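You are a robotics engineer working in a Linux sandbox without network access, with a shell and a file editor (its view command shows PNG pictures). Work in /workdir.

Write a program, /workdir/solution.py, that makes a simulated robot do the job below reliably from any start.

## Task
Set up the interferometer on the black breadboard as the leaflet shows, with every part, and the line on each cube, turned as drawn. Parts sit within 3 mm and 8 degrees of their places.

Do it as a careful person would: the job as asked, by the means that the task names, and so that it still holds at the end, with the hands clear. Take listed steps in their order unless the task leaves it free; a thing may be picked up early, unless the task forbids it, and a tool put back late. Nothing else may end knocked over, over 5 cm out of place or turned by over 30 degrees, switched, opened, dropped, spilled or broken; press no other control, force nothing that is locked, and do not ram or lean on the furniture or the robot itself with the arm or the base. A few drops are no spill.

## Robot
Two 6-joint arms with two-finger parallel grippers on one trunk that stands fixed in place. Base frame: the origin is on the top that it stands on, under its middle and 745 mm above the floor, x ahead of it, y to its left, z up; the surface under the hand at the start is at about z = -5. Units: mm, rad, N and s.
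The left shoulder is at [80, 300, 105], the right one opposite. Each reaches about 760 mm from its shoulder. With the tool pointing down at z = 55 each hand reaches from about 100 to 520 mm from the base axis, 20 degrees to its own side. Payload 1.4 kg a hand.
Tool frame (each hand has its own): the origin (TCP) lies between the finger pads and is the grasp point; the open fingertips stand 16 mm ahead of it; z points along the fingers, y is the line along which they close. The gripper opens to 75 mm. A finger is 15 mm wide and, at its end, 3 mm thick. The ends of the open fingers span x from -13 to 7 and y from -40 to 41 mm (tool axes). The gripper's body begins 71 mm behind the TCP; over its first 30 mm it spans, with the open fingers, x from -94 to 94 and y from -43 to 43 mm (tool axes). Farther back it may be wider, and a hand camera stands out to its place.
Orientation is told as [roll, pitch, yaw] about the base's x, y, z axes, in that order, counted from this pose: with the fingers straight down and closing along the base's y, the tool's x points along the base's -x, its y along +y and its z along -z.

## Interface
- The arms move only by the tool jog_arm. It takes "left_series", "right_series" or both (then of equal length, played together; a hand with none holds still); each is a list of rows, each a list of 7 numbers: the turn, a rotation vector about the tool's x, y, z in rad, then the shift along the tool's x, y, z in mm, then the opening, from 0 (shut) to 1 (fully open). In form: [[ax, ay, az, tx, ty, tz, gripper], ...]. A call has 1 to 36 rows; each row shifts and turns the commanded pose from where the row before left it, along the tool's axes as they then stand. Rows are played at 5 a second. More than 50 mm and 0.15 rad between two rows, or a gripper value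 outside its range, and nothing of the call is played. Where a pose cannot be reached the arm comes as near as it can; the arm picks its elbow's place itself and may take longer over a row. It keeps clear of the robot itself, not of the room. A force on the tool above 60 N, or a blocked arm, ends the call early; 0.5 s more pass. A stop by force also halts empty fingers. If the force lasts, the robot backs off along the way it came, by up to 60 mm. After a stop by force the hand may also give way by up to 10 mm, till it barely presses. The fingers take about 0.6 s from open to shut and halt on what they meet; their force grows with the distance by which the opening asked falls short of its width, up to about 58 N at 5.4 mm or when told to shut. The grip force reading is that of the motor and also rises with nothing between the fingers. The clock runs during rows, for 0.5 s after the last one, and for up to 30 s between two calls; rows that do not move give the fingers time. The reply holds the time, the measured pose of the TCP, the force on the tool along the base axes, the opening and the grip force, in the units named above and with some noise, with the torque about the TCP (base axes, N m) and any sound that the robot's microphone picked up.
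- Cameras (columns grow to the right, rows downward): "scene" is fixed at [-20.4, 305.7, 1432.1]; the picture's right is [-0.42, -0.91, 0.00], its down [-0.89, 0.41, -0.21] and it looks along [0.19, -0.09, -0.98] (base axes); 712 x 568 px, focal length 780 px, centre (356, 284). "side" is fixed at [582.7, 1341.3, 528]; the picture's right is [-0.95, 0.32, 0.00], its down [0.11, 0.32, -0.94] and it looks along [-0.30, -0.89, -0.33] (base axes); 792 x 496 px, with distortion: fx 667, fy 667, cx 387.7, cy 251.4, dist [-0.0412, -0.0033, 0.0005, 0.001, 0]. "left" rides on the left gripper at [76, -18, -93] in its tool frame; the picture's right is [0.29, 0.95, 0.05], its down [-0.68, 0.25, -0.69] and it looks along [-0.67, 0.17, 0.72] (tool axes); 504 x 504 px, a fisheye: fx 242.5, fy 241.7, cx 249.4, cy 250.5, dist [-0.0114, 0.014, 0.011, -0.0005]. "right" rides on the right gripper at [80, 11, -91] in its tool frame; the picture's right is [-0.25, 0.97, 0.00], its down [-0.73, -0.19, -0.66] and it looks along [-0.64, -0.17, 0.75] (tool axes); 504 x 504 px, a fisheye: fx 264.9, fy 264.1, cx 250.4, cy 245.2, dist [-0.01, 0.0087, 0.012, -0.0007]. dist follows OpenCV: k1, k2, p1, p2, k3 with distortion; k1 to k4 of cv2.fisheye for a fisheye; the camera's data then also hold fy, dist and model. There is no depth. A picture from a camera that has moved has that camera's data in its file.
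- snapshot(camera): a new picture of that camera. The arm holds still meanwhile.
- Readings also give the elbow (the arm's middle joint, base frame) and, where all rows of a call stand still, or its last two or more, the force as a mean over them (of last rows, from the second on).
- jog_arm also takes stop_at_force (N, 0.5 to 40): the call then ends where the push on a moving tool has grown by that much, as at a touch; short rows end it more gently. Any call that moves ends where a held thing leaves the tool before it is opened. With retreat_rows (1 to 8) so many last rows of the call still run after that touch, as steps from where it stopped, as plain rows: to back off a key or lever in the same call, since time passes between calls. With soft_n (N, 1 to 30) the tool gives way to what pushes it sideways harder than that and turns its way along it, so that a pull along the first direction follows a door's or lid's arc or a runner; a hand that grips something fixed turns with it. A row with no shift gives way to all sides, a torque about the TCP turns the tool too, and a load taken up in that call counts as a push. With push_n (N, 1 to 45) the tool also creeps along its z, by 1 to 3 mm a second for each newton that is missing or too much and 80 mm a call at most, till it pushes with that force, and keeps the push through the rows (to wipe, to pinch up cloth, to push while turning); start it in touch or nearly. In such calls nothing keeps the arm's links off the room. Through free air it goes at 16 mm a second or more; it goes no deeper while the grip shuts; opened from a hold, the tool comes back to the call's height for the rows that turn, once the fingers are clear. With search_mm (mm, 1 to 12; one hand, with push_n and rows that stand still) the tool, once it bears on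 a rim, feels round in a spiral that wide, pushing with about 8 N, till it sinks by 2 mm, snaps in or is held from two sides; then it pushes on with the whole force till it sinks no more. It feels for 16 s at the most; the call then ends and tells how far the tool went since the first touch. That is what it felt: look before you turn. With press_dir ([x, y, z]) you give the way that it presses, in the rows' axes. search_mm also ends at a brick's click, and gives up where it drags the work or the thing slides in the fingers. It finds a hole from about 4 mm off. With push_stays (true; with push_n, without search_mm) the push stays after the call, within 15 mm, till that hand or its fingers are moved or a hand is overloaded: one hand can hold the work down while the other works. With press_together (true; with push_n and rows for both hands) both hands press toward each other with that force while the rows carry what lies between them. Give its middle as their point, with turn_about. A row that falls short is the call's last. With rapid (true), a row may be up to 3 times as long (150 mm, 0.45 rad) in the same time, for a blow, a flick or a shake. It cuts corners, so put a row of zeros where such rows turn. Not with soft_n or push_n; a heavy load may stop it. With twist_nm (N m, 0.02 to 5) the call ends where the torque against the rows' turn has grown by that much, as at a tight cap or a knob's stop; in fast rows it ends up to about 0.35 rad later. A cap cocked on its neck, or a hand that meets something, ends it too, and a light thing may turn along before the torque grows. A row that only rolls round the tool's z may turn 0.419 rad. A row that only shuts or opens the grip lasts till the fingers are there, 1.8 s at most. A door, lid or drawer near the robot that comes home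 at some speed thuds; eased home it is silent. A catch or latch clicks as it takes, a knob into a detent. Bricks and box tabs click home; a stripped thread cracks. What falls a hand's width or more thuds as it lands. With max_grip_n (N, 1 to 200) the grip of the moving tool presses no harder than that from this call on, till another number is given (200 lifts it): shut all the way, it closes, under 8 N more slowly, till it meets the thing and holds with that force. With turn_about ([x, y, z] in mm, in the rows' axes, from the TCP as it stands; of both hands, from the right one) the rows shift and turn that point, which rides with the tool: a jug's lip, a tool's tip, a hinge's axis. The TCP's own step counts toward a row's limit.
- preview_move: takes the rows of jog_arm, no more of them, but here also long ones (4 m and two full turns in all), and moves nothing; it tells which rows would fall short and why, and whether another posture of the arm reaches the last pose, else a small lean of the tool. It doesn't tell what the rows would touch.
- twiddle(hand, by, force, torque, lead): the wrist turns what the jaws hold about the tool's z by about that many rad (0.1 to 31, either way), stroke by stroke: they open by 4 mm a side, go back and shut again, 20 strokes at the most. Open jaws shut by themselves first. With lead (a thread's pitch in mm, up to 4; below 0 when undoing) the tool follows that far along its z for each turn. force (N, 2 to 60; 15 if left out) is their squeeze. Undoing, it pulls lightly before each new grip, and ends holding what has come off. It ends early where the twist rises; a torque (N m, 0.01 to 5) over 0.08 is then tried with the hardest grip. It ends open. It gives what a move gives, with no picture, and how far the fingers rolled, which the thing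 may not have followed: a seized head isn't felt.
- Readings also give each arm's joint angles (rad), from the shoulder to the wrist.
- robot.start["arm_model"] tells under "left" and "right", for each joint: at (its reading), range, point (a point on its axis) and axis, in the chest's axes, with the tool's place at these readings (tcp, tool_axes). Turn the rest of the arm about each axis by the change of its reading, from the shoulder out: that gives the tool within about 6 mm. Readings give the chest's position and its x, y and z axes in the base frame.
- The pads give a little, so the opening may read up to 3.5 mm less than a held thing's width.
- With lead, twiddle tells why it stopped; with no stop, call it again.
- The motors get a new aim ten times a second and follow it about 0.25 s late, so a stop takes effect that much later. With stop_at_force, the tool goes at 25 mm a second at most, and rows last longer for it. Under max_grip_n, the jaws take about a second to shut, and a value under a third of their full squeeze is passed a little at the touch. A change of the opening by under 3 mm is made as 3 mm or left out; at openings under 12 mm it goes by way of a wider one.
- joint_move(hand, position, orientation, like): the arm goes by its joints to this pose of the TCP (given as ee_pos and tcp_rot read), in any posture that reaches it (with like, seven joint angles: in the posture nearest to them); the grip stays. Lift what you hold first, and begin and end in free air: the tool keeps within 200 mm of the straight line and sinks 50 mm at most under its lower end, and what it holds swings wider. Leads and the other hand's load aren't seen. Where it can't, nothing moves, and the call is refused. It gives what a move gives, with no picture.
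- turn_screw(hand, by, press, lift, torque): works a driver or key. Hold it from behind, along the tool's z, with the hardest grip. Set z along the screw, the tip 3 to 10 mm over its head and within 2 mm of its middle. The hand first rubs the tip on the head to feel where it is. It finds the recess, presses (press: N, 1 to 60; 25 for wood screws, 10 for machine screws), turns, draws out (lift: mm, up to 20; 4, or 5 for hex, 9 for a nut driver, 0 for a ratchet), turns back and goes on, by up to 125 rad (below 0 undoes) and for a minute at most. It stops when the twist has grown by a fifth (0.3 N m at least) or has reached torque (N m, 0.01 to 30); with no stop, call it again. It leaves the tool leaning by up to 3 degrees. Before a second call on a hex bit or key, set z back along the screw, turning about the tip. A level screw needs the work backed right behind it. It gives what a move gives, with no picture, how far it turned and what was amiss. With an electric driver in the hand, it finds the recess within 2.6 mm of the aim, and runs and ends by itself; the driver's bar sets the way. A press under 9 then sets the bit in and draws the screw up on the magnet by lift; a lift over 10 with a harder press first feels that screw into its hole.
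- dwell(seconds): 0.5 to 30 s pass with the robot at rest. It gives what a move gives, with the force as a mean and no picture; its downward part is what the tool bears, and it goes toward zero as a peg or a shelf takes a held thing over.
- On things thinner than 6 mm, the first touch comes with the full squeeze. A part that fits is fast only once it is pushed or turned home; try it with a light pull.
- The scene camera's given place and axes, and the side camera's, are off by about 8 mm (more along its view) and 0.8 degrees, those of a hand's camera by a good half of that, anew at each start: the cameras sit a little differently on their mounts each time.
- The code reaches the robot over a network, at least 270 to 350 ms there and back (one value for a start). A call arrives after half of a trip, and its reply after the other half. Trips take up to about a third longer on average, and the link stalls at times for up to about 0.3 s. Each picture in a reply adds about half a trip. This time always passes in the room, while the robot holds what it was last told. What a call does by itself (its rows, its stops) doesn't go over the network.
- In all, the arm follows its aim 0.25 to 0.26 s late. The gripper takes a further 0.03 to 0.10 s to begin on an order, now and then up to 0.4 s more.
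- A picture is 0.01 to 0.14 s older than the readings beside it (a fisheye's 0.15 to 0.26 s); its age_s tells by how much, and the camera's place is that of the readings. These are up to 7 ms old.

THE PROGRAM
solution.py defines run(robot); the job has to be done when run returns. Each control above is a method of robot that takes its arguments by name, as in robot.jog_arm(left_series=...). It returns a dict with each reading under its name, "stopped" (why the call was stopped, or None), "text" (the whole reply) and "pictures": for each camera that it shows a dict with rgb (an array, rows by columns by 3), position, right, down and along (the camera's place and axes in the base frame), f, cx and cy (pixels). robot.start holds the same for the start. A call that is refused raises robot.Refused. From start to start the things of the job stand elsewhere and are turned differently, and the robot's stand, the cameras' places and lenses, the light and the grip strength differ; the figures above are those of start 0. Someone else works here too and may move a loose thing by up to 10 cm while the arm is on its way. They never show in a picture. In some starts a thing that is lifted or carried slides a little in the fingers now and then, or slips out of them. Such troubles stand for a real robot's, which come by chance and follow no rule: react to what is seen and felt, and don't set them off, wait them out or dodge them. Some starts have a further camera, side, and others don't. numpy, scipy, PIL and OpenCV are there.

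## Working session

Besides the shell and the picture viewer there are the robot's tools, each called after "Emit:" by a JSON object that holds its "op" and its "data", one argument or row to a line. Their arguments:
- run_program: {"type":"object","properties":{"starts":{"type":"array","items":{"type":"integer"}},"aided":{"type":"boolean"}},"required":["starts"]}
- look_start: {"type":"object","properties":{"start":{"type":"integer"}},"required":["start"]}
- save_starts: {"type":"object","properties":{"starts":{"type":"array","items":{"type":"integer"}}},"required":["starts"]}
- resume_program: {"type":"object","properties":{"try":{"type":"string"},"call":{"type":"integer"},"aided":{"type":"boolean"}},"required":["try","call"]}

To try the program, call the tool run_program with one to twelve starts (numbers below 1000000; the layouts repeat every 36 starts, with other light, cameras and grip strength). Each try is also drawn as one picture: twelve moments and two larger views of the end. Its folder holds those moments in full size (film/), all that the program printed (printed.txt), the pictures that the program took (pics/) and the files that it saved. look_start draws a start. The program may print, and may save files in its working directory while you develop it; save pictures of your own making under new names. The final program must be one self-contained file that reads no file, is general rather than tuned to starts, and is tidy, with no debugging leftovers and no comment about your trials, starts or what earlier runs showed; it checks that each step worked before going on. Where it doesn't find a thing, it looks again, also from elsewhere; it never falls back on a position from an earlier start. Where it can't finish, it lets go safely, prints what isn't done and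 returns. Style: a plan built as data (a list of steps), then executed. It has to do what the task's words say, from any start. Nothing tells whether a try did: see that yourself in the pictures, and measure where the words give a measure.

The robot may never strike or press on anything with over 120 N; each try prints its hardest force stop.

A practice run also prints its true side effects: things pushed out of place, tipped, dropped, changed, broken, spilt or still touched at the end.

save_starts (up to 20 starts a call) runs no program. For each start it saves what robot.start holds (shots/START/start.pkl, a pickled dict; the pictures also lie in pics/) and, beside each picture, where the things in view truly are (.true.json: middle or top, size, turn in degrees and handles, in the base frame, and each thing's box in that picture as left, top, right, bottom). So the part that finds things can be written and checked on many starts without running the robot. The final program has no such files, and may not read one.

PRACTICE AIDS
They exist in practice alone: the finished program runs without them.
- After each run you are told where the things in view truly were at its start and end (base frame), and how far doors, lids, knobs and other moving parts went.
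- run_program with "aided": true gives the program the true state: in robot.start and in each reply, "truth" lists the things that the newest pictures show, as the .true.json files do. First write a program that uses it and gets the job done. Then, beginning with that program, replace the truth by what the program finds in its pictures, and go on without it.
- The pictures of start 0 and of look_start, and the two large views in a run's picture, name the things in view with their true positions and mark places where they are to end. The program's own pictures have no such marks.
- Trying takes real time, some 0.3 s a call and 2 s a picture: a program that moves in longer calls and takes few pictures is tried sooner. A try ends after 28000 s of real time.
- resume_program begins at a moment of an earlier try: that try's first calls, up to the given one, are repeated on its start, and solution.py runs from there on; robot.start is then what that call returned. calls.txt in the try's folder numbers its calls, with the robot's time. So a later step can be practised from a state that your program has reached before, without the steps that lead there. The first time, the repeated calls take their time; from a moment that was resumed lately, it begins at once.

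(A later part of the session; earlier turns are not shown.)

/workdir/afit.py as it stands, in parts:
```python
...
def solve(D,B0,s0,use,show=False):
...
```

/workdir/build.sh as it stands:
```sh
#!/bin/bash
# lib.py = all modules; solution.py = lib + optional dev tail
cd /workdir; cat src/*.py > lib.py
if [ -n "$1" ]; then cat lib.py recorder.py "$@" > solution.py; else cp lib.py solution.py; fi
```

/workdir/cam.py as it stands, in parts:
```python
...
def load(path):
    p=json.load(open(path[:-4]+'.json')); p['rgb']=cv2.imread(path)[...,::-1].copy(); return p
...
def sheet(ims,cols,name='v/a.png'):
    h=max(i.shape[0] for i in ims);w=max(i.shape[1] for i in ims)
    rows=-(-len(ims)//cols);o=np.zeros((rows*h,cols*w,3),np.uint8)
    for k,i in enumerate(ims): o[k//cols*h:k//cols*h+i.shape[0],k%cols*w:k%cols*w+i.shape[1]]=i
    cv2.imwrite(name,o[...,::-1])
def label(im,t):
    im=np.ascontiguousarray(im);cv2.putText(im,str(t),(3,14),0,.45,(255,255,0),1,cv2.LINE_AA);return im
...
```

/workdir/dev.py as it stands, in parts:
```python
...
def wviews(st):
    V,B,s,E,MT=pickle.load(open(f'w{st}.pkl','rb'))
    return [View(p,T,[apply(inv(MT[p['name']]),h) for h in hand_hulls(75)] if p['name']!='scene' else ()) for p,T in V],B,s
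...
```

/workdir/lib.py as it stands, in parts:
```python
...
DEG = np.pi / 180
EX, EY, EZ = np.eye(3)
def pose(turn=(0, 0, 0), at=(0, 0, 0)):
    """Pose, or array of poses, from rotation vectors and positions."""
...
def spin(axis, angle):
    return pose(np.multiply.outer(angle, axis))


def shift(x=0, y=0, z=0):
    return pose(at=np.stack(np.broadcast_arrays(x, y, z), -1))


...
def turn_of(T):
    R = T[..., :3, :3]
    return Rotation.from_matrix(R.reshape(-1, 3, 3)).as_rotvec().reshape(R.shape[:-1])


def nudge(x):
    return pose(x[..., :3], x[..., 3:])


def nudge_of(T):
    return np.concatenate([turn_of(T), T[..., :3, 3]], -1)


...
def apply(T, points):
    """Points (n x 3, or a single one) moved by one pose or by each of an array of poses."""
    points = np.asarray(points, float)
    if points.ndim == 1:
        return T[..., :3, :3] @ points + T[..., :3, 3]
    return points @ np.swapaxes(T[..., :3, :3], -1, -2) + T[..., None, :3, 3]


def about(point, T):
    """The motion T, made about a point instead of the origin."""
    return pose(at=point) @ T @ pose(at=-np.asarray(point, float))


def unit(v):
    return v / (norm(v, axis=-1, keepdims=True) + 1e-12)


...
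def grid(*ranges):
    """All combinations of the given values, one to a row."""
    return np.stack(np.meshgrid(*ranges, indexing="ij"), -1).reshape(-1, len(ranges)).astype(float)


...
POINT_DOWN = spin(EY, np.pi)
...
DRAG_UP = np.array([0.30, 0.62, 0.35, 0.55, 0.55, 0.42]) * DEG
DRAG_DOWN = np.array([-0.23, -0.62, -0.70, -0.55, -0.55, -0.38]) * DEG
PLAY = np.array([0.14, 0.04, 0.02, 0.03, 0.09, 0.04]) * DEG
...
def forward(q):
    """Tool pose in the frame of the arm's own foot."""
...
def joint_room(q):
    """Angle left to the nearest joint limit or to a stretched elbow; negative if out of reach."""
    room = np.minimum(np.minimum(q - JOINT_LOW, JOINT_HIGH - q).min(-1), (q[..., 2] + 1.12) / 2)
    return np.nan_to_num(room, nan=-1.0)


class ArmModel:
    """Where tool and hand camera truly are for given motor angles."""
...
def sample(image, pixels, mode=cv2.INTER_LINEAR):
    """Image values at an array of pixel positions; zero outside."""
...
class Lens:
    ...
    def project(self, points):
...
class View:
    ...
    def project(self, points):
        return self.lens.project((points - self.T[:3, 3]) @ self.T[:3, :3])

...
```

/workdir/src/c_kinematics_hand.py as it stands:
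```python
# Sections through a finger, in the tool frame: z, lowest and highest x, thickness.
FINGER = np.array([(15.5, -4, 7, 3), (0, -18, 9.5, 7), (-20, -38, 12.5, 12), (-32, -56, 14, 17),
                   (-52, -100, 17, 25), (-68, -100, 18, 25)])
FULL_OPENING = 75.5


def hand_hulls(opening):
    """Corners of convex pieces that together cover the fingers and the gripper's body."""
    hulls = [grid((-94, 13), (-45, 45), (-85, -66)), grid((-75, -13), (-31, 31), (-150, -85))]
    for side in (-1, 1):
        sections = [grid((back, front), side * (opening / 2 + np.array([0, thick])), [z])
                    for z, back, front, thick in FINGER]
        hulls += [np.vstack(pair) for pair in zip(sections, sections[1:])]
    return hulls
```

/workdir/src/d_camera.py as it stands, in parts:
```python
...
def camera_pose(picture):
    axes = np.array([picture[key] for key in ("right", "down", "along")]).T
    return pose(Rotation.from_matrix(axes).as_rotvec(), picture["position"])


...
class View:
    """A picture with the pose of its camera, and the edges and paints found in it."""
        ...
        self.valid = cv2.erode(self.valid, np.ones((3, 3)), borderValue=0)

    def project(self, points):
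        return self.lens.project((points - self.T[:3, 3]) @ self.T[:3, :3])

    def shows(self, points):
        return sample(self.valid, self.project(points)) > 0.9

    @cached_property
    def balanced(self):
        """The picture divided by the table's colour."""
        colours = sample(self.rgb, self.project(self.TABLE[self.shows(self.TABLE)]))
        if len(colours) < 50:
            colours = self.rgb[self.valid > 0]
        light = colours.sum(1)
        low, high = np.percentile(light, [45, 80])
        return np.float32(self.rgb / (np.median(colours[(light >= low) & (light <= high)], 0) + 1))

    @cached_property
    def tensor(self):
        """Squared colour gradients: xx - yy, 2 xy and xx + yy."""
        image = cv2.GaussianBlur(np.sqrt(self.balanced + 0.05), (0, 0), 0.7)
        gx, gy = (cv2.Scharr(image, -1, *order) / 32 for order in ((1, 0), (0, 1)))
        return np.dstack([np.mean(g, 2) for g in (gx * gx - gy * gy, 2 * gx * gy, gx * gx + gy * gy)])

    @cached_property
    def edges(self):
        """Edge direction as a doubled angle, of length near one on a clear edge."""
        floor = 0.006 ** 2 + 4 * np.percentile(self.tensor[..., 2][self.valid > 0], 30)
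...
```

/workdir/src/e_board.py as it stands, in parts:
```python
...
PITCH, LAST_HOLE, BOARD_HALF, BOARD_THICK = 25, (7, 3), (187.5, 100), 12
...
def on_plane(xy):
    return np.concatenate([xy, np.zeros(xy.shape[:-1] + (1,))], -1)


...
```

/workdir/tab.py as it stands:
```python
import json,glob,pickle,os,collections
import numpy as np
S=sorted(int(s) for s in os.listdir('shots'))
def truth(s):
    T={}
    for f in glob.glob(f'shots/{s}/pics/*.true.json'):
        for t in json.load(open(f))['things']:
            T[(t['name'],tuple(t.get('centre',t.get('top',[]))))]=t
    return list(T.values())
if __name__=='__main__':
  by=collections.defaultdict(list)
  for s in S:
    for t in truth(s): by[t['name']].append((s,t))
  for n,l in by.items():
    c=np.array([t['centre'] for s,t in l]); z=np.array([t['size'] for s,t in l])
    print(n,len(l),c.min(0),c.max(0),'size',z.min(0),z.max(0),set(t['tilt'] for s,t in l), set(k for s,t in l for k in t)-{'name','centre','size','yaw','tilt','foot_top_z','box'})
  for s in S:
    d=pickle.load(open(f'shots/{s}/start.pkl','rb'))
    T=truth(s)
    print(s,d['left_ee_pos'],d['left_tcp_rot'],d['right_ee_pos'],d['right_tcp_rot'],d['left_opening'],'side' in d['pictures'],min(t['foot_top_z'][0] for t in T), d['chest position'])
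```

```bash
cd /workdir && cat > t10.py <<'E'
from dev import *
V,B,s=wviews(20)
sv=[v for v in V if not v.lens.fisheye];print(len(sv))
xs=np.arange(850,-150,-1.2);ys=np.arange(900,-1000,-1.2)
P=np.stack(np.broadcast_arrays(xs[:,None],ys[None,:],B[2,3]-12),-1)
cam.sheet([sample(sv[0].rgb,sv[0].project(P),cv2.INTER_CUBIC)],1)
E
python3 t10.py; python3 - <<'E'
import pickle
L=pickle.load(open('/workdir/runs/007_start20/log.pkl','rb'))
print({k:v for k,v in L[3][2].items() if k!='pictures'})
print([k for k in L[0][2]])
p=[r for n,k,r in L if n=='snapshot'][0];print({k:v for k,v in p.items() if k!='pictures'},{k:v for k,v in p['pictures']['left'].items() if k!='rgb'})
E
```

```text
2
{'stopped': None, 'text': "t: 3.4\nleft_ee_pos: [350.7, 120.2, 146.6]\nleft_tcp_rot: [-0.005, -0.288, -0.501]\nleft_contact_force: [3.6, -1.5, 1.0]\nleft_wrist_torque: [-0.05, 0.04, -0.05]\nleft_opening: 75.1\nleft_grip_force: 0.1\nleft_joint angles: [0.553, 0.171, 0.0, 1.545, 1.138, 1.581, 0.051]\nleft_elbow: [115.0, 266.0, 365.1]\nright_ee_pos: [398.2, -294.1, 120.3]\nright_tcp_rot: [0.014, 0.021, 0.002]\nright_contact_force: [-0.4, 1.1, -0.2]\nright_wrist_torque: [0.01, -0.01, 0.0]\nright_opening: 75.1\nright_grip_force: 0.1\nright_joint angles: [0.01, 0.454, 0.0, 1.288, 1.421, 1.557, 0.007]\nright_elbow: [196.0, -299.0, 342.1]\nleft joints allow a turn about the tool's z of: [2.094, -2.094]\nchest position: [-0.1, 0.1, 105.1]\nchest axes: [[1.0, 0.0, 0.0], [0.0, 1.0, 0.0], [0.0, 0.0, 1.0]]", 't': 3.4, 'left_ee_pos': [350.7, 120.2, 146.6], 'left_tcp_rot': [-0.005, -0.288, -0.501], 'left_contact_force': [3.6, -1.5, 1.0], 'left_wrist_torque': [-0.05, 0.04, -0.05], 'left_opening': 75.1, 'left_grip_force': 0.1, 'left_joint angles': [0.553, 0.171, 0.0, 1.545, 1.138, 1.581, 0.051], 'left_elbow':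 [115.0, 266.0, 365.1], 'right_ee_pos': [398.2, -294.1, 120.3], 'right_tcp_rot': [0.014, 0.021, 0.002], 'right_contact_force': [-0.4, 1.1, -0.2], 'right_wrist_torque': [0.01, -0.01, 0.0], 'right_opening': 75.1, 'right_grip_force': 0.1, 'right_joint angles': [0.01, 0.454, 0.0, 1.288, 1.421, 1.557, 0.007], 'right_elbow': [196.0, -299.0, 342.1], "left joints allow a turn about the tool's z of": [2.094, -2.094], 'chest position': [-0.1, 0.1, 105.1], 'chest axes': [[1.0, 0.0, 0.0], [0.0, 1.0, 0.0], [0.0, 0.0, 1.0]], 'truth': [{'name': 'diode laser', 'centre': [434.0, 137.0, 41.0], 'size': [55.0, 26.0, 84.0], 'yaw': -119.0, 'tilt': 0, 'foot_top_z': [-1.0, 83.0]}, {'name': 'expander lens', 'centre': [219.0, 366.0, 43.0], 'size': [36.0, 13.0, 87.0], 'yaw': -158.0, 'tilt': 0, 'foot_top_z': [-1.0, 86.0]}, {'name': 'cube platform', 'centre': [216.0, -165.0, 31.0], 'size': [34.0, 34.0, 62.0], 'yaw': 41.0, 'tilt': 0, 'foot_top_z': [-1.0, 62.0]}, {'name': 'cube platform', 'centre': [451.0, -18.0, 31.0], 'size': [34.0, 34.0, 62.0], 'yaw': 179.0, 'tilt': 0, 'foot_top_z': [-1.0, 62.0]}, {'name': 'steering mirror', 'centre': [357.0, -459.0, 43.0], 'size': [36.0, 28.0, 87.0], 'yaw': 63.0, 'tilt': 0, 'foot_top_z': [-1.0, 86.0]}, {'name': 'steering mirror', 'centre': [342.0, -195.0, 43.0], 'size': [36.0, 28.0, 87.0], 'yaw': -18.0, 'tilt': 0, 'foot_top_z': [-1.0, 86.0]}, {'name': 'phase plate holder', 'centre': [204.0, 119.0, 29.0], 'size': [44.0, 15.0, 60.0], 'yaw': 19.0, 'tilt': 0, 'foot_top_z': [-1.0, 60.0]}, {'name': 'fringe screen', 'centre': [330.0, 270.0, 50.0], 'size': [47.0, 13.0, 93.0], 'yaw': -24.0, 'tilt': 0, 'foot_top_z': [3.0, 96.0]}, {'name': 'beam trap', 'centre': [166.0, -37.0, 41.0], 'size': [29.0, 32.0, 83.0], 'yaw': 34.0, 'tilt': 0, 'foot_top_z': [-1.0, 83.0]}, {'name': 'beam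 splitter cube', 'centre': [157.0, -164.0, 12.0], 'size': [25.0, 25.0, 25.0], 'yaw': -3.0, 'tilt': 0, 'foot_top_z': [-1.0, 24.0]}, {'name': 'beam splitter cube', 'centre': [346.0, -314.0, 12.0], 'size': [25.0, 25.0, 25.0], 'yaw': -155.0, 'tilt': 0, 'foot_top_z': [-1.0, 24.0]}, {'name': 'phase plate', 'centre': [425.0, -366.0, 27.0], 'size': [36.0, 6.0, 45.0], 'yaw': 76.0, 'tilt': 0, 'foot_top_z': [4.0, 50.0]}, {'name': 'post stand', 'centre': [341.0, -256.0, 13.0], 'size': [49.0, 231.0, 28.0], 'yaw': -89.0, 'tilt': 180, 'foot_top_z': [-1.0, 27.0]}, {'name': 'phase plate stand', 'centre': [425.0, -366.0, 7.0], 'size': [51.0, 39.0, 16.0], 'yaw': -104.0, 'tilt': 0, 'foot_top_z': [-1.0, 15.0]}, {'name': 'post stand', 'centre': [330.0, 270.0, 13.0], 'size': [49.0, 292.0, 28.0], 'yaw': -77.0, 'tilt': 0, 'foot_top_z': [-1.0, 27.0]}, {'name': 'objective cell', 'centre': [476.0, -469.0, 8.0], 'size': [25.0, 25.0, 18.0], 'yaw': -114.0, 'tilt': 0, 'foot_top_z': [-1.0, 17.0]}]}
['stopped', 'text', 't', 'left_ee_pos', 'left_tcp_rot', 'left_contact_force', 'left_wrist_torque', 'left_opening', 'left_grip_force', 'left_joint angles', 'left_elbow', 'right_ee_pos', 'right_tcp_rot', 'right_contact_force', 'right_wrist_torque', 'right_opening', 'right_grip_force', 'right_joint angles', 'right_elbow', 'chest position', 'chest axes', 'truth', 'pictures', 'arm_model']
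{'stopped': None, 'text': 'taken', 'taken': '', 'truth': [{'name': 'diode laser', 'centre': [434.0, 137.0, 41.0], 'size': [55.0, 26.0, 84.0], 'yaw': -119.0, 'tilt': 0, 'foot_top_z': [-1.0, 83.0]}, {'name': 'expander lens', 'centre': [219.0, 366.0, 43.0], 'size': [36.0, 13.0, 87.0], 'yaw': -158.0, 'tilt': 0, 'foot_top_z': [-1.0, 86.0]}, {'name': 'cube platform', 'centre': [216.0, -165.0, 31.0], 'size': [34.0, 34.0, 62.0], 'yaw': 41.0, 'tilt': 0, 'foot_top_z': [-1.0, 62.0]}, {'name': 'cube platform', 'centre': [451.0, -18.0, 31.0], 'size': [34.0, 34.0, 62.0], 'yaw': 179.0, 'tilt': 0, 'foot_top_z': [-1.0, 62.0]}, {'name': 'steering mirror', 'centre': [357.0, -459.0, 43.0], 'size': [36.0, 28.0, 87.0], 'yaw': 63.0, 'tilt': 0, 'foot_top_z': [-1.0, 86.0]}, {'name': 'steering mirror', 'centre': [342.0, -195.0, 43.0], 'size': [36.0, 28.0, 87.0], 'yaw': -18.0, 'tilt': 0, 'foot_top_z': [-1.0, 86.0]}, {'name': 'phase plate holder', 'centre': [204.0, 119.0, 29.0], 'size': [44.0, 15.0, 60.0], 'yaw': 19.0, 'tilt': 0, 'foot_top_z': [-1.0, 60.0]}, {'name': 'fringe screen', 'centre': [330.0, 270.0, 50.0], 'size': [47.0, 13.0, 93.0], 'yaw': -24.0, 'tilt': 0, 'foot_top_z': [3.0, 96.0]}, {'name': 'beam trap', 'centre': [166.0, -37.0, 41.0], 'size': [29.0, 32.0, 83.0], 'yaw': 34.0, 'tilt': 0, 'foot_top_z': [-1.0, 83.0]}, {'name': 'beam splitter cube', 'centre': [157.0, -164.0, 12.0], 'size': [25.0, 25.0, 25.0], 'yaw': -3.0, 'tilt': 0, 'foot_top_z': [-1.0, 24.0]}, {'name': 'beam splitter cube', 'centre': [346.0, -314.0, 12.0], 'size': [25.0, 25.0, 25.0], 'yaw': -155.0, 'tilt': 0, 'foot_top_z': [-1.0, 24.0]}, {'name': 'phase plate', 'centre': [425.0, -366.0, 27.0], 'size': [36.0, 6.0, 45.0], 'yaw': 76.0, 'tilt': 0, 'foot_top_z': [4.0, 50.0]}, {'name': 'post stand', 'centre': [341.0, -256.0, 13.0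], 'size': [49.0, 231.0, 28.0], 'yaw': -89.0, 'tilt': 180, 'foot_top_z': [-1.0, 27.0]}, {'name': 'phase plate stand', 'centre': [425.0, -366.0, 7.0], 'size': [51.0, 39.0, 16.0], 'yaw': -104.0, 'tilt': 0, 'foot_top_z': [-1.0, 15.0]}, {'name': 'post stand', 'centre': [330.0, 270.0, 13.0], 'size': [49.0, 292.0, 28.0], 'yaw': -77.0, 'tilt': 0, 'foot_top_z': [-1.0, 27.0]}, {'name': 'objective cell', 'centre': [476.0, -469.0, 8.0], 'size': [25.0, 25.0, 18.0], 'yaw': -114.0, 'tilt': 0, 'foot_top_z': [-1.0, 17.0]}]} {'position': array([251.5, 159.1, 212.7]), 'right': array([ 0.3636,  0.9315, -0.0055]), 'down': array([ 0.4692, -0.178 ,  0.865 ]), 'along': array([ 0.8048, -0.3171, -0.5017]), 'f': 251.6, 'cx': 256.6, 'cy': 241.5, 'fy': 250.8, 'dist': array([ 0.0094,  0.0159,  0.0053, -0.0011]), 'model': 'fisheye', 'age_s': 0.214}
```

View /workdir/v/a.png

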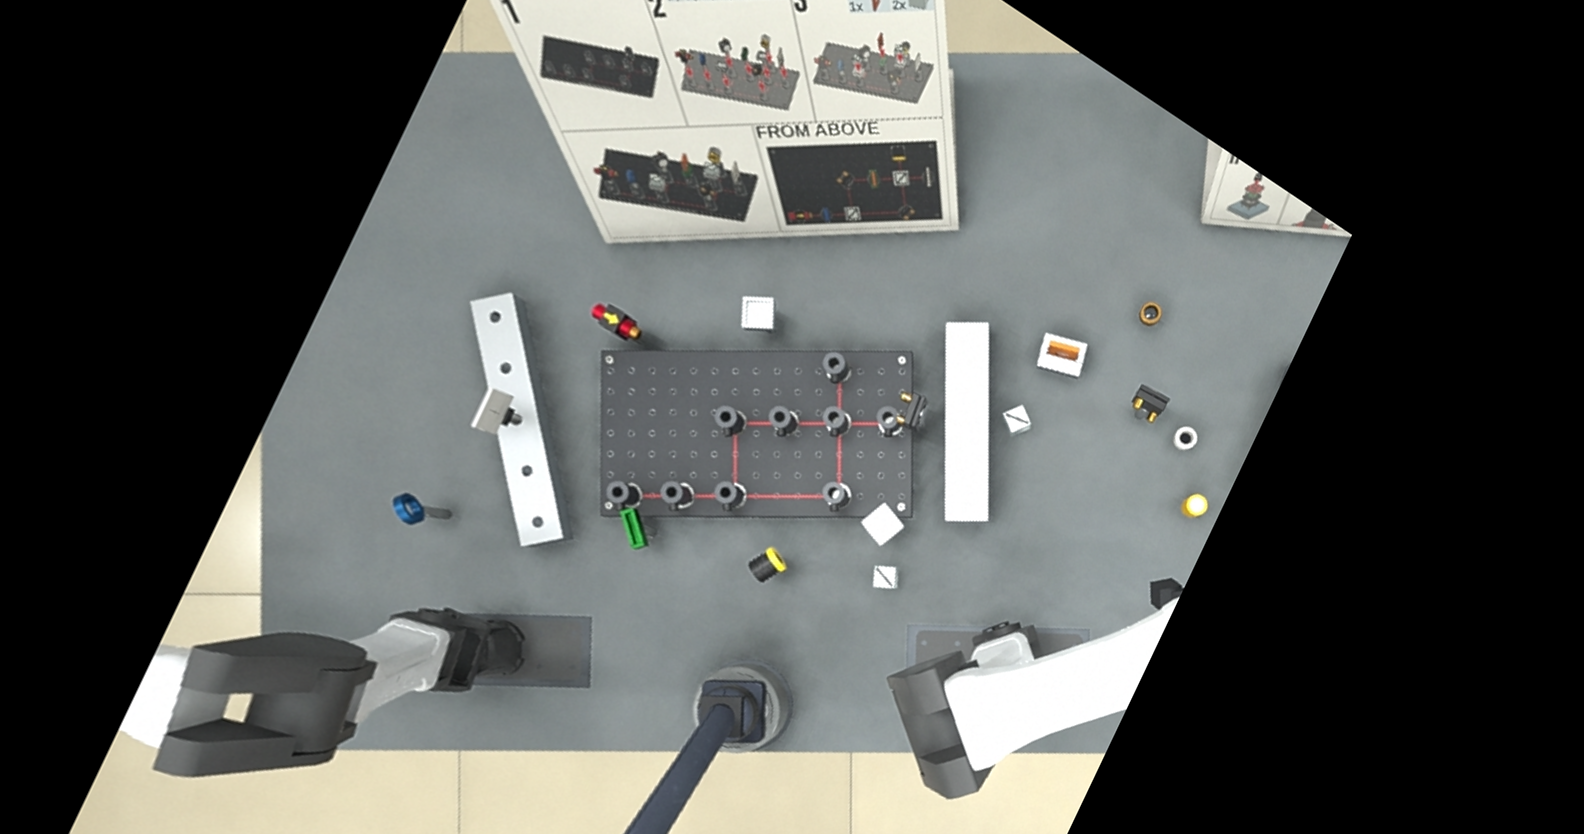

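```bash
cd /workdir
cat > t11.py <<'E'
from dev import *
L=pickle.load(open('runs/007_start20/log.pkl','rb'))
def Q(r,h='left'):
    j=r[h+'_joint angles'];s=1 if h=='left' else -1
    return np.array([-s*j[0],j[1],j[3]-np.pi/2,j[4],s*(j[5]-np.pi/2),-s*j[6]])
q0=Q(L[1][2]);steps=[0]+[.1]*14+[-.1]*20+[.1]*16+[-1,1,-1,1,.5,.5,.25,.25,-2,2];c=np.cumsum(steps)
for i in list(range(1,52,2))+list(range(52,62)):
    r=L[i][2];q=Q(r);T=forward(q);Ts=forward(q+1e-5*np.eye(6))
    J=np.c_[(Ts[:,:3,3]-T[:3,3])/1e3,turn_of(Ts@inv(T))]/1e-5
    print(f'{c[i-1]:.1f}',(q-q0)/DEG,r['left_contact_force'],r['left_wrist_torque'],J@np.r_[r['left_contact_force'],r['left_wrist_torque']])
E
python3 t11.py
```

```text
0.0 [0. 0. 0. 0. 0. 0.] [4.6, -1.8, 2.7] [-0.08, 0.02, -0.08] [ 0.23 -0.69 -1.83 -1.28  0.05  0.08]
0.2 [ 0.23  0.    0.52  0.   -0.11  0.06] [3.6, -1.5, 1.0] [-0.05, 0.04, -0.05] [ 0.16 -0.16 -1.11 -0.95  0.03  0.05]
0.4 [0.29 0.   0.69 0.17 0.29 0.06] [-1.6, 0.4, 0.0] [-0.04, 0.05, 0.02] [-0.15 -0.04  0.37  0.4  -0.13 -0.05]
0.6 [0.29 0.   0.92 0.57 0.92 0.17] [-0.8, 0.7, 0.0] [-0.06, 0.01, 0.0] [ 0.06 -0.06  0.21  0.23 -0.02 -0.01]
0.8 [0.4  0.   0.97 0.8  0.97 0.4 ] [0.6, -0.7, 0.6] [-0.09, -0.02, 0.03] [-0.07 -0.22 -0.42 -0.29 -0.1  -0.06]
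1.0 [0.63 0.11 1.38 0.92 1.32 0.8 ] [-1.9, 1.2, -0.9] [-0.13, -0.06, -0.01] [ 0.01  0.08  0.63  0.44 -0.07 -0.01]
1.2 [0.92 0.11 1.49 1.32 1.38 1.26] [-0.8, -0.1, 0.8] [-0.01, -0.06, 0.02] [-0.14 -0.33 -0.13  0.09 -0.05 -0.04]
1.4 [1.32 0.11 1.72 1.6  1.38 1.66] [0.9, 0.0, 1.1] [-0.09, -0.01, 0.0] [ 0.15 -0.37 -0.52 -0.26  0.01  0.  ]
1.2 [1.2  0.11 1.72 1.72 1.6  1.66] [-0.2, 0.0, 0.6] [-0.06, 0.01, -0.01] [-0.04 -0.21 -0.14  0.01 -0.07 -0.01]
1.0 [1.09 0.11 1.72 1.6  1.49 1.49] [-0.1, 0.9, -0.1] [0.01, -0.04, -0.03] [ 0.21 -0.02  0.12  0.11  0.14  0.07]
0.8 [1.03 0.11 1.72 1.49 1.49 1.49] [-1.3, 0.5, -1.8] [0.01, 0.04, -0.01] [-0.08  0.55  0.83  0.4  -0.06 -0.  ]
0.6 [0.8  0.11 1.72 1.32 1.32 0.97] [-2.7, 3.3, -3.2] [0.05, 0.05, 0.02] [0.51 0.93 1.83 1.09 0.25 0.05]
0.4 [0.63 0.   1.6  0.8  0.97 0.8 ] [0.6, 0.6, -1.5] [0.04, 0.02, 0.01] [0.28 0.52 0.4  0.02 0.16 0.03]
0.2 [0.63 0.   1.49 0.8  0.92 0.69] [0.3, 1.7, -1.6] [0.08, -0.01, 0.0] [0.54 0.51 0.61 0.21 0.33 0.09]
0.0 [ 0.29 -0.11  1.09  0.52  0.8   0.4 ] [0.3, 1.9, -1.8] [0.06, -0.01, -0.06] [0.54 0.57 0.68 0.24 0.33 0.15]
-0.2 [ 0.11 -0.17  0.92  0.    0.29 -0.11] [-0.5, 0.4, -2.0] [0.07, 0.0, 0.01] [0.04 0.65 0.73 0.24 0.07 0.01]
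-0.4 [-0.17 -0.29  0.69 -0.29  0.29 -0.52] [-0.2, 0.5, -1.4] [0.02, -0.01, -0.04] [0.07 0.44 0.49 0.15 0.06 0.06]
-0.6 [-0.4  -0.4   0.4  -0.52  0.11 -0.92] [2.9, -1.0, -0.1] [0.11, 0.02, -0.02] [ 0.22  0.24 -0.54 -0.64  0.19  0.07]
-0.4 [-0.29 -0.52  0.4  -0.63  0.11 -0.8 ] [1.9, -1.5, 0.9] [0.05, 0.06, 0.02] [-0.07 -0.11 -0.7  -0.53 -0.03 -0.03]
-0.2 [-0.17 -0.52  0.29 -0.4   0.29 -0.63] [-1.1, 0.1, 0.0] [0.02, -0.02, 0.05] [-0.12 -0.05  0.21  0.23 -0.04 -0.06]
-0.0 [-0.11 -0.52  0.4  -0.23  0.23 -0.23] [0.3, 0.1, -0.5] [-0.01, -0.03, 0.05] [ 0.13  0.14  0.07 -0.06  0.06 -0.04]
0.2 [-0.11 -0.52  0.52  0.    0.4  -0.23] [0.0, -1.0, 1.1] [-0.06, -0.05, 0.05] [-0.24 -0.4  -0.5  -0.23 -0.15 -0.09]
0.4 [ 0.11 -0.4   0.57  0.17  0.4  -0.11] [0.7, -0.5, 1.5] [-0.02, 0.0, 0.05] [ 0.03 -0.45 -0.61 -0.26 -0.01 -0.06]
0.6 [ 0.23 -0.4   1.09  0.29  0.92  0.17] [-1.8, 1.6, -1.5] [-0.13, -0.07, -0.04] [ 0.11  0.25  0.81  0.48 -0.01  0.04]
0.8 [ 0.4  -0.4   1.09  0.57  0.92  0.29] [-1.8, -0.8, 0.8] [-0.08, 0.02, 0.0] [-0.54 -0.32  0.    0.23 -0.34 -0.09]
1.0 [ 0.69 -0.29  1.38  0.92  1.09  0.69] [1.4, -1.3, 1.5] [-0.08, 0.0, 0.01] [-0.13 -0.44 -0.86 -0.53 -0.12 -0.05]
-0.0 [ 0.23 -0.4   1.38  0.29  0.8   0.  ] [-1.7, 2.4, -2.7] [0.02, -0.02, -0.05] [0.34 0.74 1.33 0.71 0.2  0.11]
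1.0 [ 0.63 -0.29  1.38  1.09  1.6   0.8 ] [-2.5, 0.1, -0.9] [-0.11, 0.0, 0.04] [-0.35  0.14  0.67  0.49 -0.28 -0.11]
-0.0 [ 0.29 -0.4   1.2   0.57  0.8   0.17] [-0.9, 1.9, -1.9] [0.08, 0.01, 0.01] [0.4  0.58 0.96 0.52 0.25 0.06]
1.0 [ 0.63 -0.29  1.32  1.2   1.49  0.97] [1.3, -1.0, 2.1] [0.02, 0.02, 0.05] [-0.02 -0.57 -0.9  -0.41 -0.   -0.05]
1.5 [1.09 0.   1.72 1.78 2.12 1.66] [0.2, 0.7, 0.3] [-0.04, -0.02, 0.0] [ 0.23 -0.14 -0.08  0.    0.1   0.02]
2.0 [1.72 0.69 2.18 2.58 2.92 2.41] [0.9, -1.2, 1.1] [-0.08, 0.02, 0.07] [-0.13 -0.32 -0.62 -0.37 -0.15 -0.11]
2.2 [2.12 0.92 2.92 2.92 2.98 2.81] [-2.4, 0.8, -1.0] [-0.15, -0.02, 0.03] [-0.1   0.15  0.74  0.51 -0.2  -0.08]
2.5 [2.23 1.09 2.92 3.09 3.38 3.09] [-2.7, 1.4, 0.1] [-0.12, -0.02, 0.0] [-0.   -0.18  0.61  0.66 -0.11 -0.03]
0.5 [0.8  0.69 2.29 1.09 1.49 0.97] [-0.7, 0.4, -2.8] [0.1, 0.0, 0.0] [-0.    0.9   0.97  0.28  0.07  0.02]
2.5 [2.23 0.92 3.09 2.81 3.61 3.27] [2.7, -2.5, 3.0] [-0.04, 0.02, 0.05] [-0.26 -0.82 -1.6  -0.87 -0.14 -0.09]
```

```bash
cd /workdir && python3 - <<'E'
import pickle,numpy as np
for s in (0,5,20):
    d=pickle.load(open(f'shots/{s}/start.pkl','rb'));m=d['arm_model'];print(m.keys(),m['left'].keys());print(m['left']['joints'][:2],m['right']['joints'][0], d['chest position'])
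E
cat t2.py; cat runs/007_start20/calls.txt | head -5; ls runs/007_start20
```

```text
dict_keys(['left', 'right']) dict_keys(['at', 'range', 'point', 'axis', 'slides', 'tcp', 'tool_axes'])
from lib import *
import tab,pickle,time
out={}
for s in tab.S:
    d=pickle.load(open(f'shots/{s}/start.pkl','rb'));p=d['pictures']['scene'];v=View(p,camera_pose(p));t=time.time()
    T=tab.truth(s);k=np.mean([t['size'][2]/{'fringe screen':94.4,'diode laser':85.4,'steering mirror':88.3}[t['name']] for t in T if t['name'] in ('fringe screen','diode laser','steering mirror')])
    z=np.median([t['foot_top_z'][0] for t in T])
    for i,(B,sz) in enumerate(find_board(v)):
        f=sight_board(v,rescaled(inv(B)@v.T,1/sz))
        if f: break
    if f: B=v.T@inv(rescaled(f.camera,k))
    print(s,i,f and len(f.holes),B[:3,3].round(),round(yaw_of(B)/DEG),sz,round(k,3),z,round(time.time()-t,1))
    out[s]=(B,k,z,f)
pickle.dump(out,open('boards.pkl','wb'))
1 1.3 s joint_move
2 2.4 s jog_arm
3 3.4 s jog_arm
4 4.5 s jog_arm
5 5.5 s jog_arm
calls.txt
film
film.png
log.pkl
pics
printed.txt
solution.pyTraceback (most recent call last):
  File "<stdin>", line 3, in <module>
KeyError: 'joints'
```

```bash
cd /workdir && python3 - <<'E'
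import pickle,numpy as np
for s in (0,5,20,33):
    d=pickle.load(open(f'shots/{s}/start.pkl','rb'));m=d['arm_model'];print(m['left']['point'][:2],m['right']['point'][:2], d['chest position'],m['left']['range'])
E
```

```text
[[60.0, 300.0, -40.9], [80.0, 299.8, 0.0]] [[60.0, -300.0, -40.9], [80.0, -299.8, 0.0]] [0.1, -0.1, 104.9] [[-2.58309, 3.01942], [-1.53589, 2.05949], [0.0, 0.0], [0.03491, 3.05433], [-1.53589, 1.53589], [0.03491, 3.10669], [-2.05949, 2.05949]]
[[60.0, 300.0, -40.9], [80.0, 299.8, 0.0]] [[60.0, -300.0, -40.9], [80.0, -299.8, 0.0]] [0.0, -0.1, 105.1] [[-2.58309, 3.01942], [-1.53589, 2.05949], [0.0, 0.0], [0.03491, 3.05433], [-1.53589, 1.53589], [0.03491, 3.10669], [-2.05949, 2.05949]]
[[60.0, 300.0, -40.9], [80.0, 299.8, 0.0]] [[60.0, -300.0, -40.9], [80.0, -299.8, 0.0]] [-0.1, 0.1, 105.1] [[-2.58309, 3.01942], [-1.53589, 2.05949], [0.0, 0.0], [0.03491, 3.05433], [-1.53589, 1.53589], [0.03491, 3.10669], [-2.05949, 2.05949]]
[[60.0, 300.0, -40.9], [80.0, 299.8, 0.0]] [[60.0, -300.0, -40.9], [69.4, -317.7, 0.0]] [-0.1, -0.1, 104.8] [[-2.58309, 3.01942], [-1.53589, 2.05949], [0.0, 0.0], [0.03491, 3.05433], [-1.53589, 1.53589], [0.03491, 3.10669], [-2.05949, 2.05949]]
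```

```bash
cd /workdir && cat >> src/c_kinematics_hand.py <<'E'
def hand_points(opening, mount):
    """Points that outline the fingers, the gripper's body and the camera on its mount."""
    points = [grid(np.linspace(-94, 13, 7), np.linspace(-45, 45, 6), [-67]),
              apply(mount, grid((-22, 0, 22), (-22, 0, 22), (-34, -12, 10))),
              np.linspace((13, 0, -100), mount[:3, 3], 5)]
    for z in (15.5, 10, 5, 0, -6, -13, -20, -25, -30, -35, -39, -44, -48, -52):
        back, front, thick = (np.interp(-z, -FINGER[:, 0], column) for column in FINGER.T[1:])
        outer = opening / 2 + thick
        points += [grid((back, front), (-outer, outer), [z]), grid([back], (-opening / 2, opening / 2), [z])]
    return np.vstack(points)


def forearm_points(q):
    """Points under the forearm and the wrist's motor, in the frame of the arm's foot."""
    wrist = forward(q * [1, 1, 1, 1, 0, 0])
    forearm = forward(q * [1, 1, 1, 0, 0, 0])
    return np.concatenate([apply(wrist, grid((-142, -110), (-30, 30), (-134, -195))),
                           apply(forearm, grid([5], (-45, 45), (-240, -320, -400)))], -2)


E
cat > src/g_room.py <<'E'
# ---------------------------------------------------------------- obstacles

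CELL, MAP_CORNER = 2.5, np.array([-300.0, -1100.0])
CELLS = np.float32(on_plane(np.stack(np.meshgrid(np.arange(480), np.arange(920)), -1) * CELL + MAP_CORNER))
PART_HEIGHT, CLUTTER_HEIGHT, HIGH_CLUTTER_HEIGHT, BULKY_HEIGHT = 108, 30, 55, 145
LEAFLET_HEIGHT, LEAFLET_SLOPE = 280, 1.5
# The camera mast and the arms' feet: x, y, radius and height.
ROBOT_PILLARS = [(0, 0, 55, 900), (60, 300, 48, 150), (60, -300, 48, 150)]


def to_cells(points):
    return (points[..., :2] - MAP_CORNER) / CELL


def disc(radius):
    return cv2.getStructuringElement(cv2.MORPH_ELLIPSE, (2 * int(round(radius / CELL)) + 1,) * 2)


def raise_to(heights, outline, height):
    """Raise the cells under the outline's convex hull to at least this height."""
    corners = cv2.convexHull(np.int32(to_cells(outline).round().clip(0, np.array(heights.shape[::-1]) - 1)))
    x, y, w, h = cv2.boundingRect(corners)
    patch = cv2.fillConvexPoly(np.zeros((h, w), np.float32), corners - (x, y), float(height))
    np.maximum(heights[y:y + h, x:x + w], patch, out=heights[y:y + h, x:x + w])


def backdrop(views, board, size, table):
    """Heights of whatever covers the table in overhead views: from the sure to the worst case."""
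    pixels = [view.project(CELLS + EZ * table) for view in views]
    seen = np.any([sample(view.valid, at) > 0.5 for view, at in zip(views, pixels)], 0)
    covered = np.all([sample(view.bare_table, at) < 0.5 for view, at in zip(views, pixels)], 0)
    on_board = apply(inv(board), CELLS)[..., :2] / size
    covered &= np.any(np.abs(on_board) > np.add(BOARD_HALF, 8), -1)
    fixed = np.float32(np.all(np.abs(on_board) < BOARD_HALF, -1) * BOARD_THICK * size)
    by_robot = np.zeros(seen.shape, bool)
    for x, y, radius, height in ROBOT_PILLARS:
        distance = norm(CELLS - np.float32([x, y, 0]), axis=-1)
        fixed[distance < radius] = height
        by_robot |= distance < 230

    def leaflets(mask):
        wide = cv2.morphologyEx(np.uint8(mask & (on_board[..., 1] > 200)), cv2.MORPH_OPEN, np.ones((29, 29)))
        depth = CELL * np.cumsum(np.maximum.accumulate(wide, axis=1), axis=1)
        return np.minimum(LEAFLET_SLOPE * depth, LEAFLET_HEIGHT)

    bulky = cv2.morphologyEx(np.uint8(covered), cv2.MORPH_OPEN, disc(39)) & ~by_robot
    sure = np.maximum(fixed, leaflets(covered & seen))
    likely = np.maximum(sure, CLUTTER_HEIGHT * covered)
    worst = np.max([sure, HIGH_CLUTTER_HEIGHT * covered, BULKY_HEIGHT * bulky, leaflets(covered)], 0)
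    return [np.float32(heights) for heights in (sure, likely, worst, worst)]


class Room:
    """Height maps of the obstacles, widened by growing margins."""

    MARGINS = (2.5, 5, 10, 22)
    PRICES = (1000, 4, 1, 0.25)
    BLOCKED = 1000

    def __init__(self, table, backdrop, outlines=()):
        self.table = table
        things = np.zeros(CELLS.shape[:2], np.float32)
        for outline in outlines:
            raise_to(things, outline, outline[:, 2].max() - table)
        widened = [cv2.dilate(np.maximum(heights, things), disc(margin))
                   for heights, margin in zip(backdrop, self.MARGINS)]
        self.maps = np.dstack([heights + np.float32(0.6 * margin) * (heights > 0)
                               for heights, margin in zip(widened, self.MARGINS)])

    def risk(self, points, over_table=2.5):
        """The price of nearness for each set of points; BLOCKED or more if they would touch."""
        heights = np.maximum(sample(self.maps, to_cells(points), cv2.INTER_NEAREST), over_table)
        return np.sqrt(np.sum(points[..., 2:] - self.table < heights, -2)) @ self.PRICES


E
cat > src/h_arm.py <<'E'
# ---------------------------------------------------------------- arms

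class Trouble(Exception):
    """Something didn't go as planned."""


def effort(poses):
    """For each step along a series of poses, the share of one row's limit that it takes."""
    steps = nudge_of(inv(poses[:-1]) @ poses[1:])
    return np.maximum(norm(steps[:, :3], axis=1) / 0.145, norm(steps[:, 3:], axis=1) / 48)


def between(knots, at):
    """Linear interpolation between the rows of knots, at fractional row numbers."""
    return np.stack([np.interp(at, np.arange(len(knots)), column) for column in np.transpose(knots)], -1)


def eased(knots, pace=0.85):
    """A path through joint angles that starts and ends gently."""
    fine = between(knots, np.linspace(0, len(knots) - 1, 12 * len(knots) - 11))
    spent = np.r_[0, np.cumsum(effort(forward(fine)) + 1e-9)]
    count = int(spent[-1] / pace) + 3
    speed = np.minimum(np.minimum(np.arange(count), np.arange(count)[::-1]) + 1, 3)
    return between(fine, np.interp(np.cumsum(speed) / speed.sum() * spent[-1], spent, np.arange(len(fine))))


class Arm:
    """One arm: moves it along joint paths, allowing for friction, and takes its pictures."""

    def __init__(self, robot, hand):
        self.robot, self.hand = robot, hand
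        self.side = 1 if hand == "left" else -1
        self.foot = shift(60, 300 * self.side, 105)
        mount = inv(self.read_pose(robot.start)) @ camera_pose(robot.start["pictures"][hand])
        self.model = ArmModel(self.foot[:3, 3], mount)
        self.rest = np.array([75 * self.side, -25, 0, 75, 0, 0]) * DEG
        self.motors = self.read_motors(robot.start)
        self.slack, self.lead = np.zeros(6), np.zeros(6)
        self.asked_opening = self.opening = robot.start[hand + "_opening"]
        self.load = np.zeros((0, 3))
        self.calibrated = False

    def read_pose(self, reply):
        turn = Rotation.from_euler("xyz", reply[self.hand + "_tcp_rot"]).as_rotvec()
        return pose(turn, reply[self.hand + "_ee_pos"]) @ POINT_DOWN

    def read_motors(self, reply):
        """The motor angles that best suit both the joint readings and the pose reading."""
        j = reply[self.hand + "_joint angles"]
        q = np.array([-self.side * j[0], j[1], j[3] - np.pi / 2, j[4],
                      self.side * (j[5] - np.pi / 2), -self.side * j[6]])
        trials = forward(q + 0.04 * DEG * np.vstack([np.zeros(6), np.eye(6)]))
        gaps = nudge_of(inv(self.read_pose(reply)) @ self.foot @ trials) / np.repeat([0.06 * DEG, 0.3], 3)
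        J = gaps[1:] - gaps[0]
        return q - 0.04 * DEG * np.linalg.solve(J @ J.T + np.eye(6), J @ gaps[0])

    @property
    def angles(self):
        return self.motors + self.slack

    @property
    def tool(self):
        return self.model.tool(self.angles)

    def play(self, steps, **options):
        """Play rows of six numbers at the asked opening; returns the reply."""
        grip = float(np.clip(self.asked_opening / FULL_OPENING, 0, 1))
        rows = [[*map(float, step), grip] for step in steps]
        reply = self.robot.jog_arm(**{self.hand + "_series": rows}, **options)
        motors = self.read_motors(reply)
        self.slack = np.clip(self.slack - (motors - self.motors), -PLAY, PLAY)
        self.motors, self.opening = motors, reply[self.hand + "_opening"]
        return reply

    def follow(self, path):
        """Go through these joint angles, with the command leading each joint by its friction."""
        commands = [self.angles + self.lead]
        for q, step in zip(path, np.diff([self.angles, *path], axis=0)):
            self.lead = np.clip(self.lead + 8 * step, DRAG_DOWN - PLAY, DRAG_UP + PLAY)
            pieces = int(1.05 * effort(forward(np.array([commands[-1], q + self.lead])))[0]) + 1
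            commands += list(np.linspace(commands[-1], q + self.lead, pieces + 1)[1:])
        poses = forward(np.array(commands + commands[-1:]))
        steps = nudge_of(inv(poses[:-1]) @ poses[1:])
        for chunk in np.array_split(steps, -(-len(steps) // 36)):
            reply = self.play(chunk)
            if reply["stopped"]:
                raise Trouble(f"the {self.hand} arm was stopped: {reply['stopped']}")

    def glide(self, T, stride=5):
        """Move the tool straight to T, by so many mm a row."""
        start = self.tool
        way = nudge_of(inv(start) @ T)
        count = int(max(norm(way[3:]), 150 * norm(way[:3])) / stride) + 1
        path = self.model.angles(start @ nudge(np.outer(np.arange(1, count + 1) / count, way)))
        if joint_room(path).min() < -0.03:
            raise Trouble(f"the {self.hand} arm can't go straight there")
        self.follow(path)

    def settle(self, T, point=(0, 0, 0), within=0.5, tries=5):
        """Correct until a point that rides with the tool is where the tool pose T puts it."""
        for _ in range(tries):
            if norm(apply(self.tool, point) - apply(T, point)) < within:
                break
            self.glide(T)
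        return norm(apply(self.tool, point) - apply(T, point))

    def set_opening(self, opening):
        self.asked_opening = opening
        self.play(np.zeros((2, 6)))

    def risk(self, room, q, points=None):
        """The room's price for these joint angles; points in the tool frame stand for the hand."""
        if points is None:
            points = np.vstack([hand_points(max(self.opening, self.asked_opening), self.model.mount), self.load])
        return room.risk(np.concatenate([apply(self.model.tool(q), points),
                                         apply(self.model.base, forearm_points(q))], -2))

    def raised(self, q, height):
        """Joint angles with the tool higher up, leaning outward no more than that takes."""
        T = self.model.tool(q)
        across = apply(spin(EZ, q[0]), EY)
        ways = self.model.angles(shift(z=height) @ about(T[:3, 3], spin(across, -np.arange(0, 50, 4) * DEG)) @ T)
        fit = joint_room(ways) > min(0.04, joint_room(q) - 1e-3)
        if fit.any():
            return ways[fit.argmax()]
        return q - np.eye(6)[1] * height / max(norm((T - self.foot)[:2, 3]), 300)

    def travel(self, room, goal):
        """Go to the joint angles by the least risky of some ways over the obstacles."""
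        heights = (0, 30, 60, 100, 140, 190)
        ends = [[self.raised(q, height) for height in heights] for q in (self.angles, goal)]
        best = None
        for up, down in itertools.product(range(len(heights)), repeat=2):
            knots = np.array(ends[0][:up + 1] + ends[1][down::-1])
            at = np.r_[np.arange(0.5, up, 0.5), np.linspace(up, up + 1, 42)[1:-1], np.arange(up + 1, len(knots) - 1, 0.5)]
            path = between(knots, at)
            tools = self.model.tool(path)
            steps = np.diff(tools[:, :3, 3], axis=0)
            low = apply(tools, np.vstack([16 * EZ, self.load]))[1:, :, 2].min(1) < room.table + PART_HEIGHT + 10
            price = ((1 + 3 * self.risk(room, path)[1:]) @ (effort(tools) + 1e-3)
                     + 0.15 * low @ norm(steps[:, :2], axis=1))
            if best is None or price < best[0]:
                best = price, knots
        self.follow(eased(best[1]))

    def viewpoints(self, room, targets, distances, count=3000):
        """Joint angles from which the camera looks at one of the targets, and their risks."""
        rng = np.random.default_rng(0)
        targets = rng.choice(np.reshape(targets, (-1, 3)), count)
        swing = np.arctan2(*(targets - self.foot[:3, 3])[:, 1::-1].T)
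        turn, lean, aside = rng.uniform((-1.6, -1.0, -0.45), (1.6, 0.25, 0.45), (count, 3)).T
        tools = spin(EZ, swing) @ spin(EY, lean) @ spin(EX, aside) @ spin(EZ, turn) @ POINT_DOWN
        sight = unit(EZ + rng.uniform(-0.3, 0.3, (count, 3))) * rng.uniform(*distances, (count, 1))
        tools[:, :3, 3] = targets - (tools @ self.model.mount @ pose(at=sight))[:, :3, 3]
        q = self.model.angles(tools)
        q = q[(joint_room(q) > 0.05) & (tools[:, 2, 3] > room.table + PART_HEIGHT + 30)]
        return q, self.risk(room, q)

    def look(self):
        picture = self.robot.snapshot(camera=self.hand)["pictures"][self.hand]
        hand = [apply(inv(self.model.mount), hull) for hull in hand_hulls(self.opening)]
        return View(picture, self.tool @ self.model.mount, hand)


E
python3 - <<'E'
s=open('src/d_camera.py').read()
s=s.replace('''    @cached_property
    def paints(self):''','''    @cached_property
    def bare_table(self):
        """One where the picture shows the table: wide, plain stretches of its colour."""
        colour = cv2.blur(self.balanced, (3, 3))
        light = colour.mean(2)
        plain = np.uint8((np.abs(np.log(light + 1e-3)) < 0.5) & (np.ptp(colour, axis=2) < 0.17 * light)
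                         & (norm(cv2.blur(self.edges, (3, 3)), axis=2) < 0.6) & (self.valid > 0))
        labels = cv2.connectedComponents(cv2.erode(plain, np.ones((3, 3))), connectivity=4)[1]
        wide = np.unique(labels[cv2.distanceTransform(plain, cv2.DIST_L2, 3) > 20])
        return cv2.dilate(np.float32(np.isin(labels, wide)), np.ones((5, 5)))

    @cached_property
    def paints(self):''')
open('src/d_camera.py','w').write(s)
E
./build.sh; cat > t12.py <<'E'
from dev import *
ims=[]
for s in tab.S[:20]:
    d=pickle.load(open(f'shots/{s}/start.pkl','rb'));p=d['pictures']['scene'];v=View(p,camera_pose(p))
    im=v.rgb.copy();im[v.bare_table>0]=im[v.bare_table>0]*[.5,1,.5];ims.append(cam.label(cv2.resize(im,None,fx=.55,fy=.55,interpolation=cv2.INTER_AREA),s))
cam.sheet(ims,4)
print(forward(np.array([75,-25,0,75,0,0])*DEG))
E
python3 t12.py
```

```text
[[ -0.2   -0.97   0.17  58.44]
 [ -0.74   0.26   0.62 218.11]
 [ -0.64   0.    -0.77 184.9 ]
 [  0.     0.     0.     1.  ]]
```

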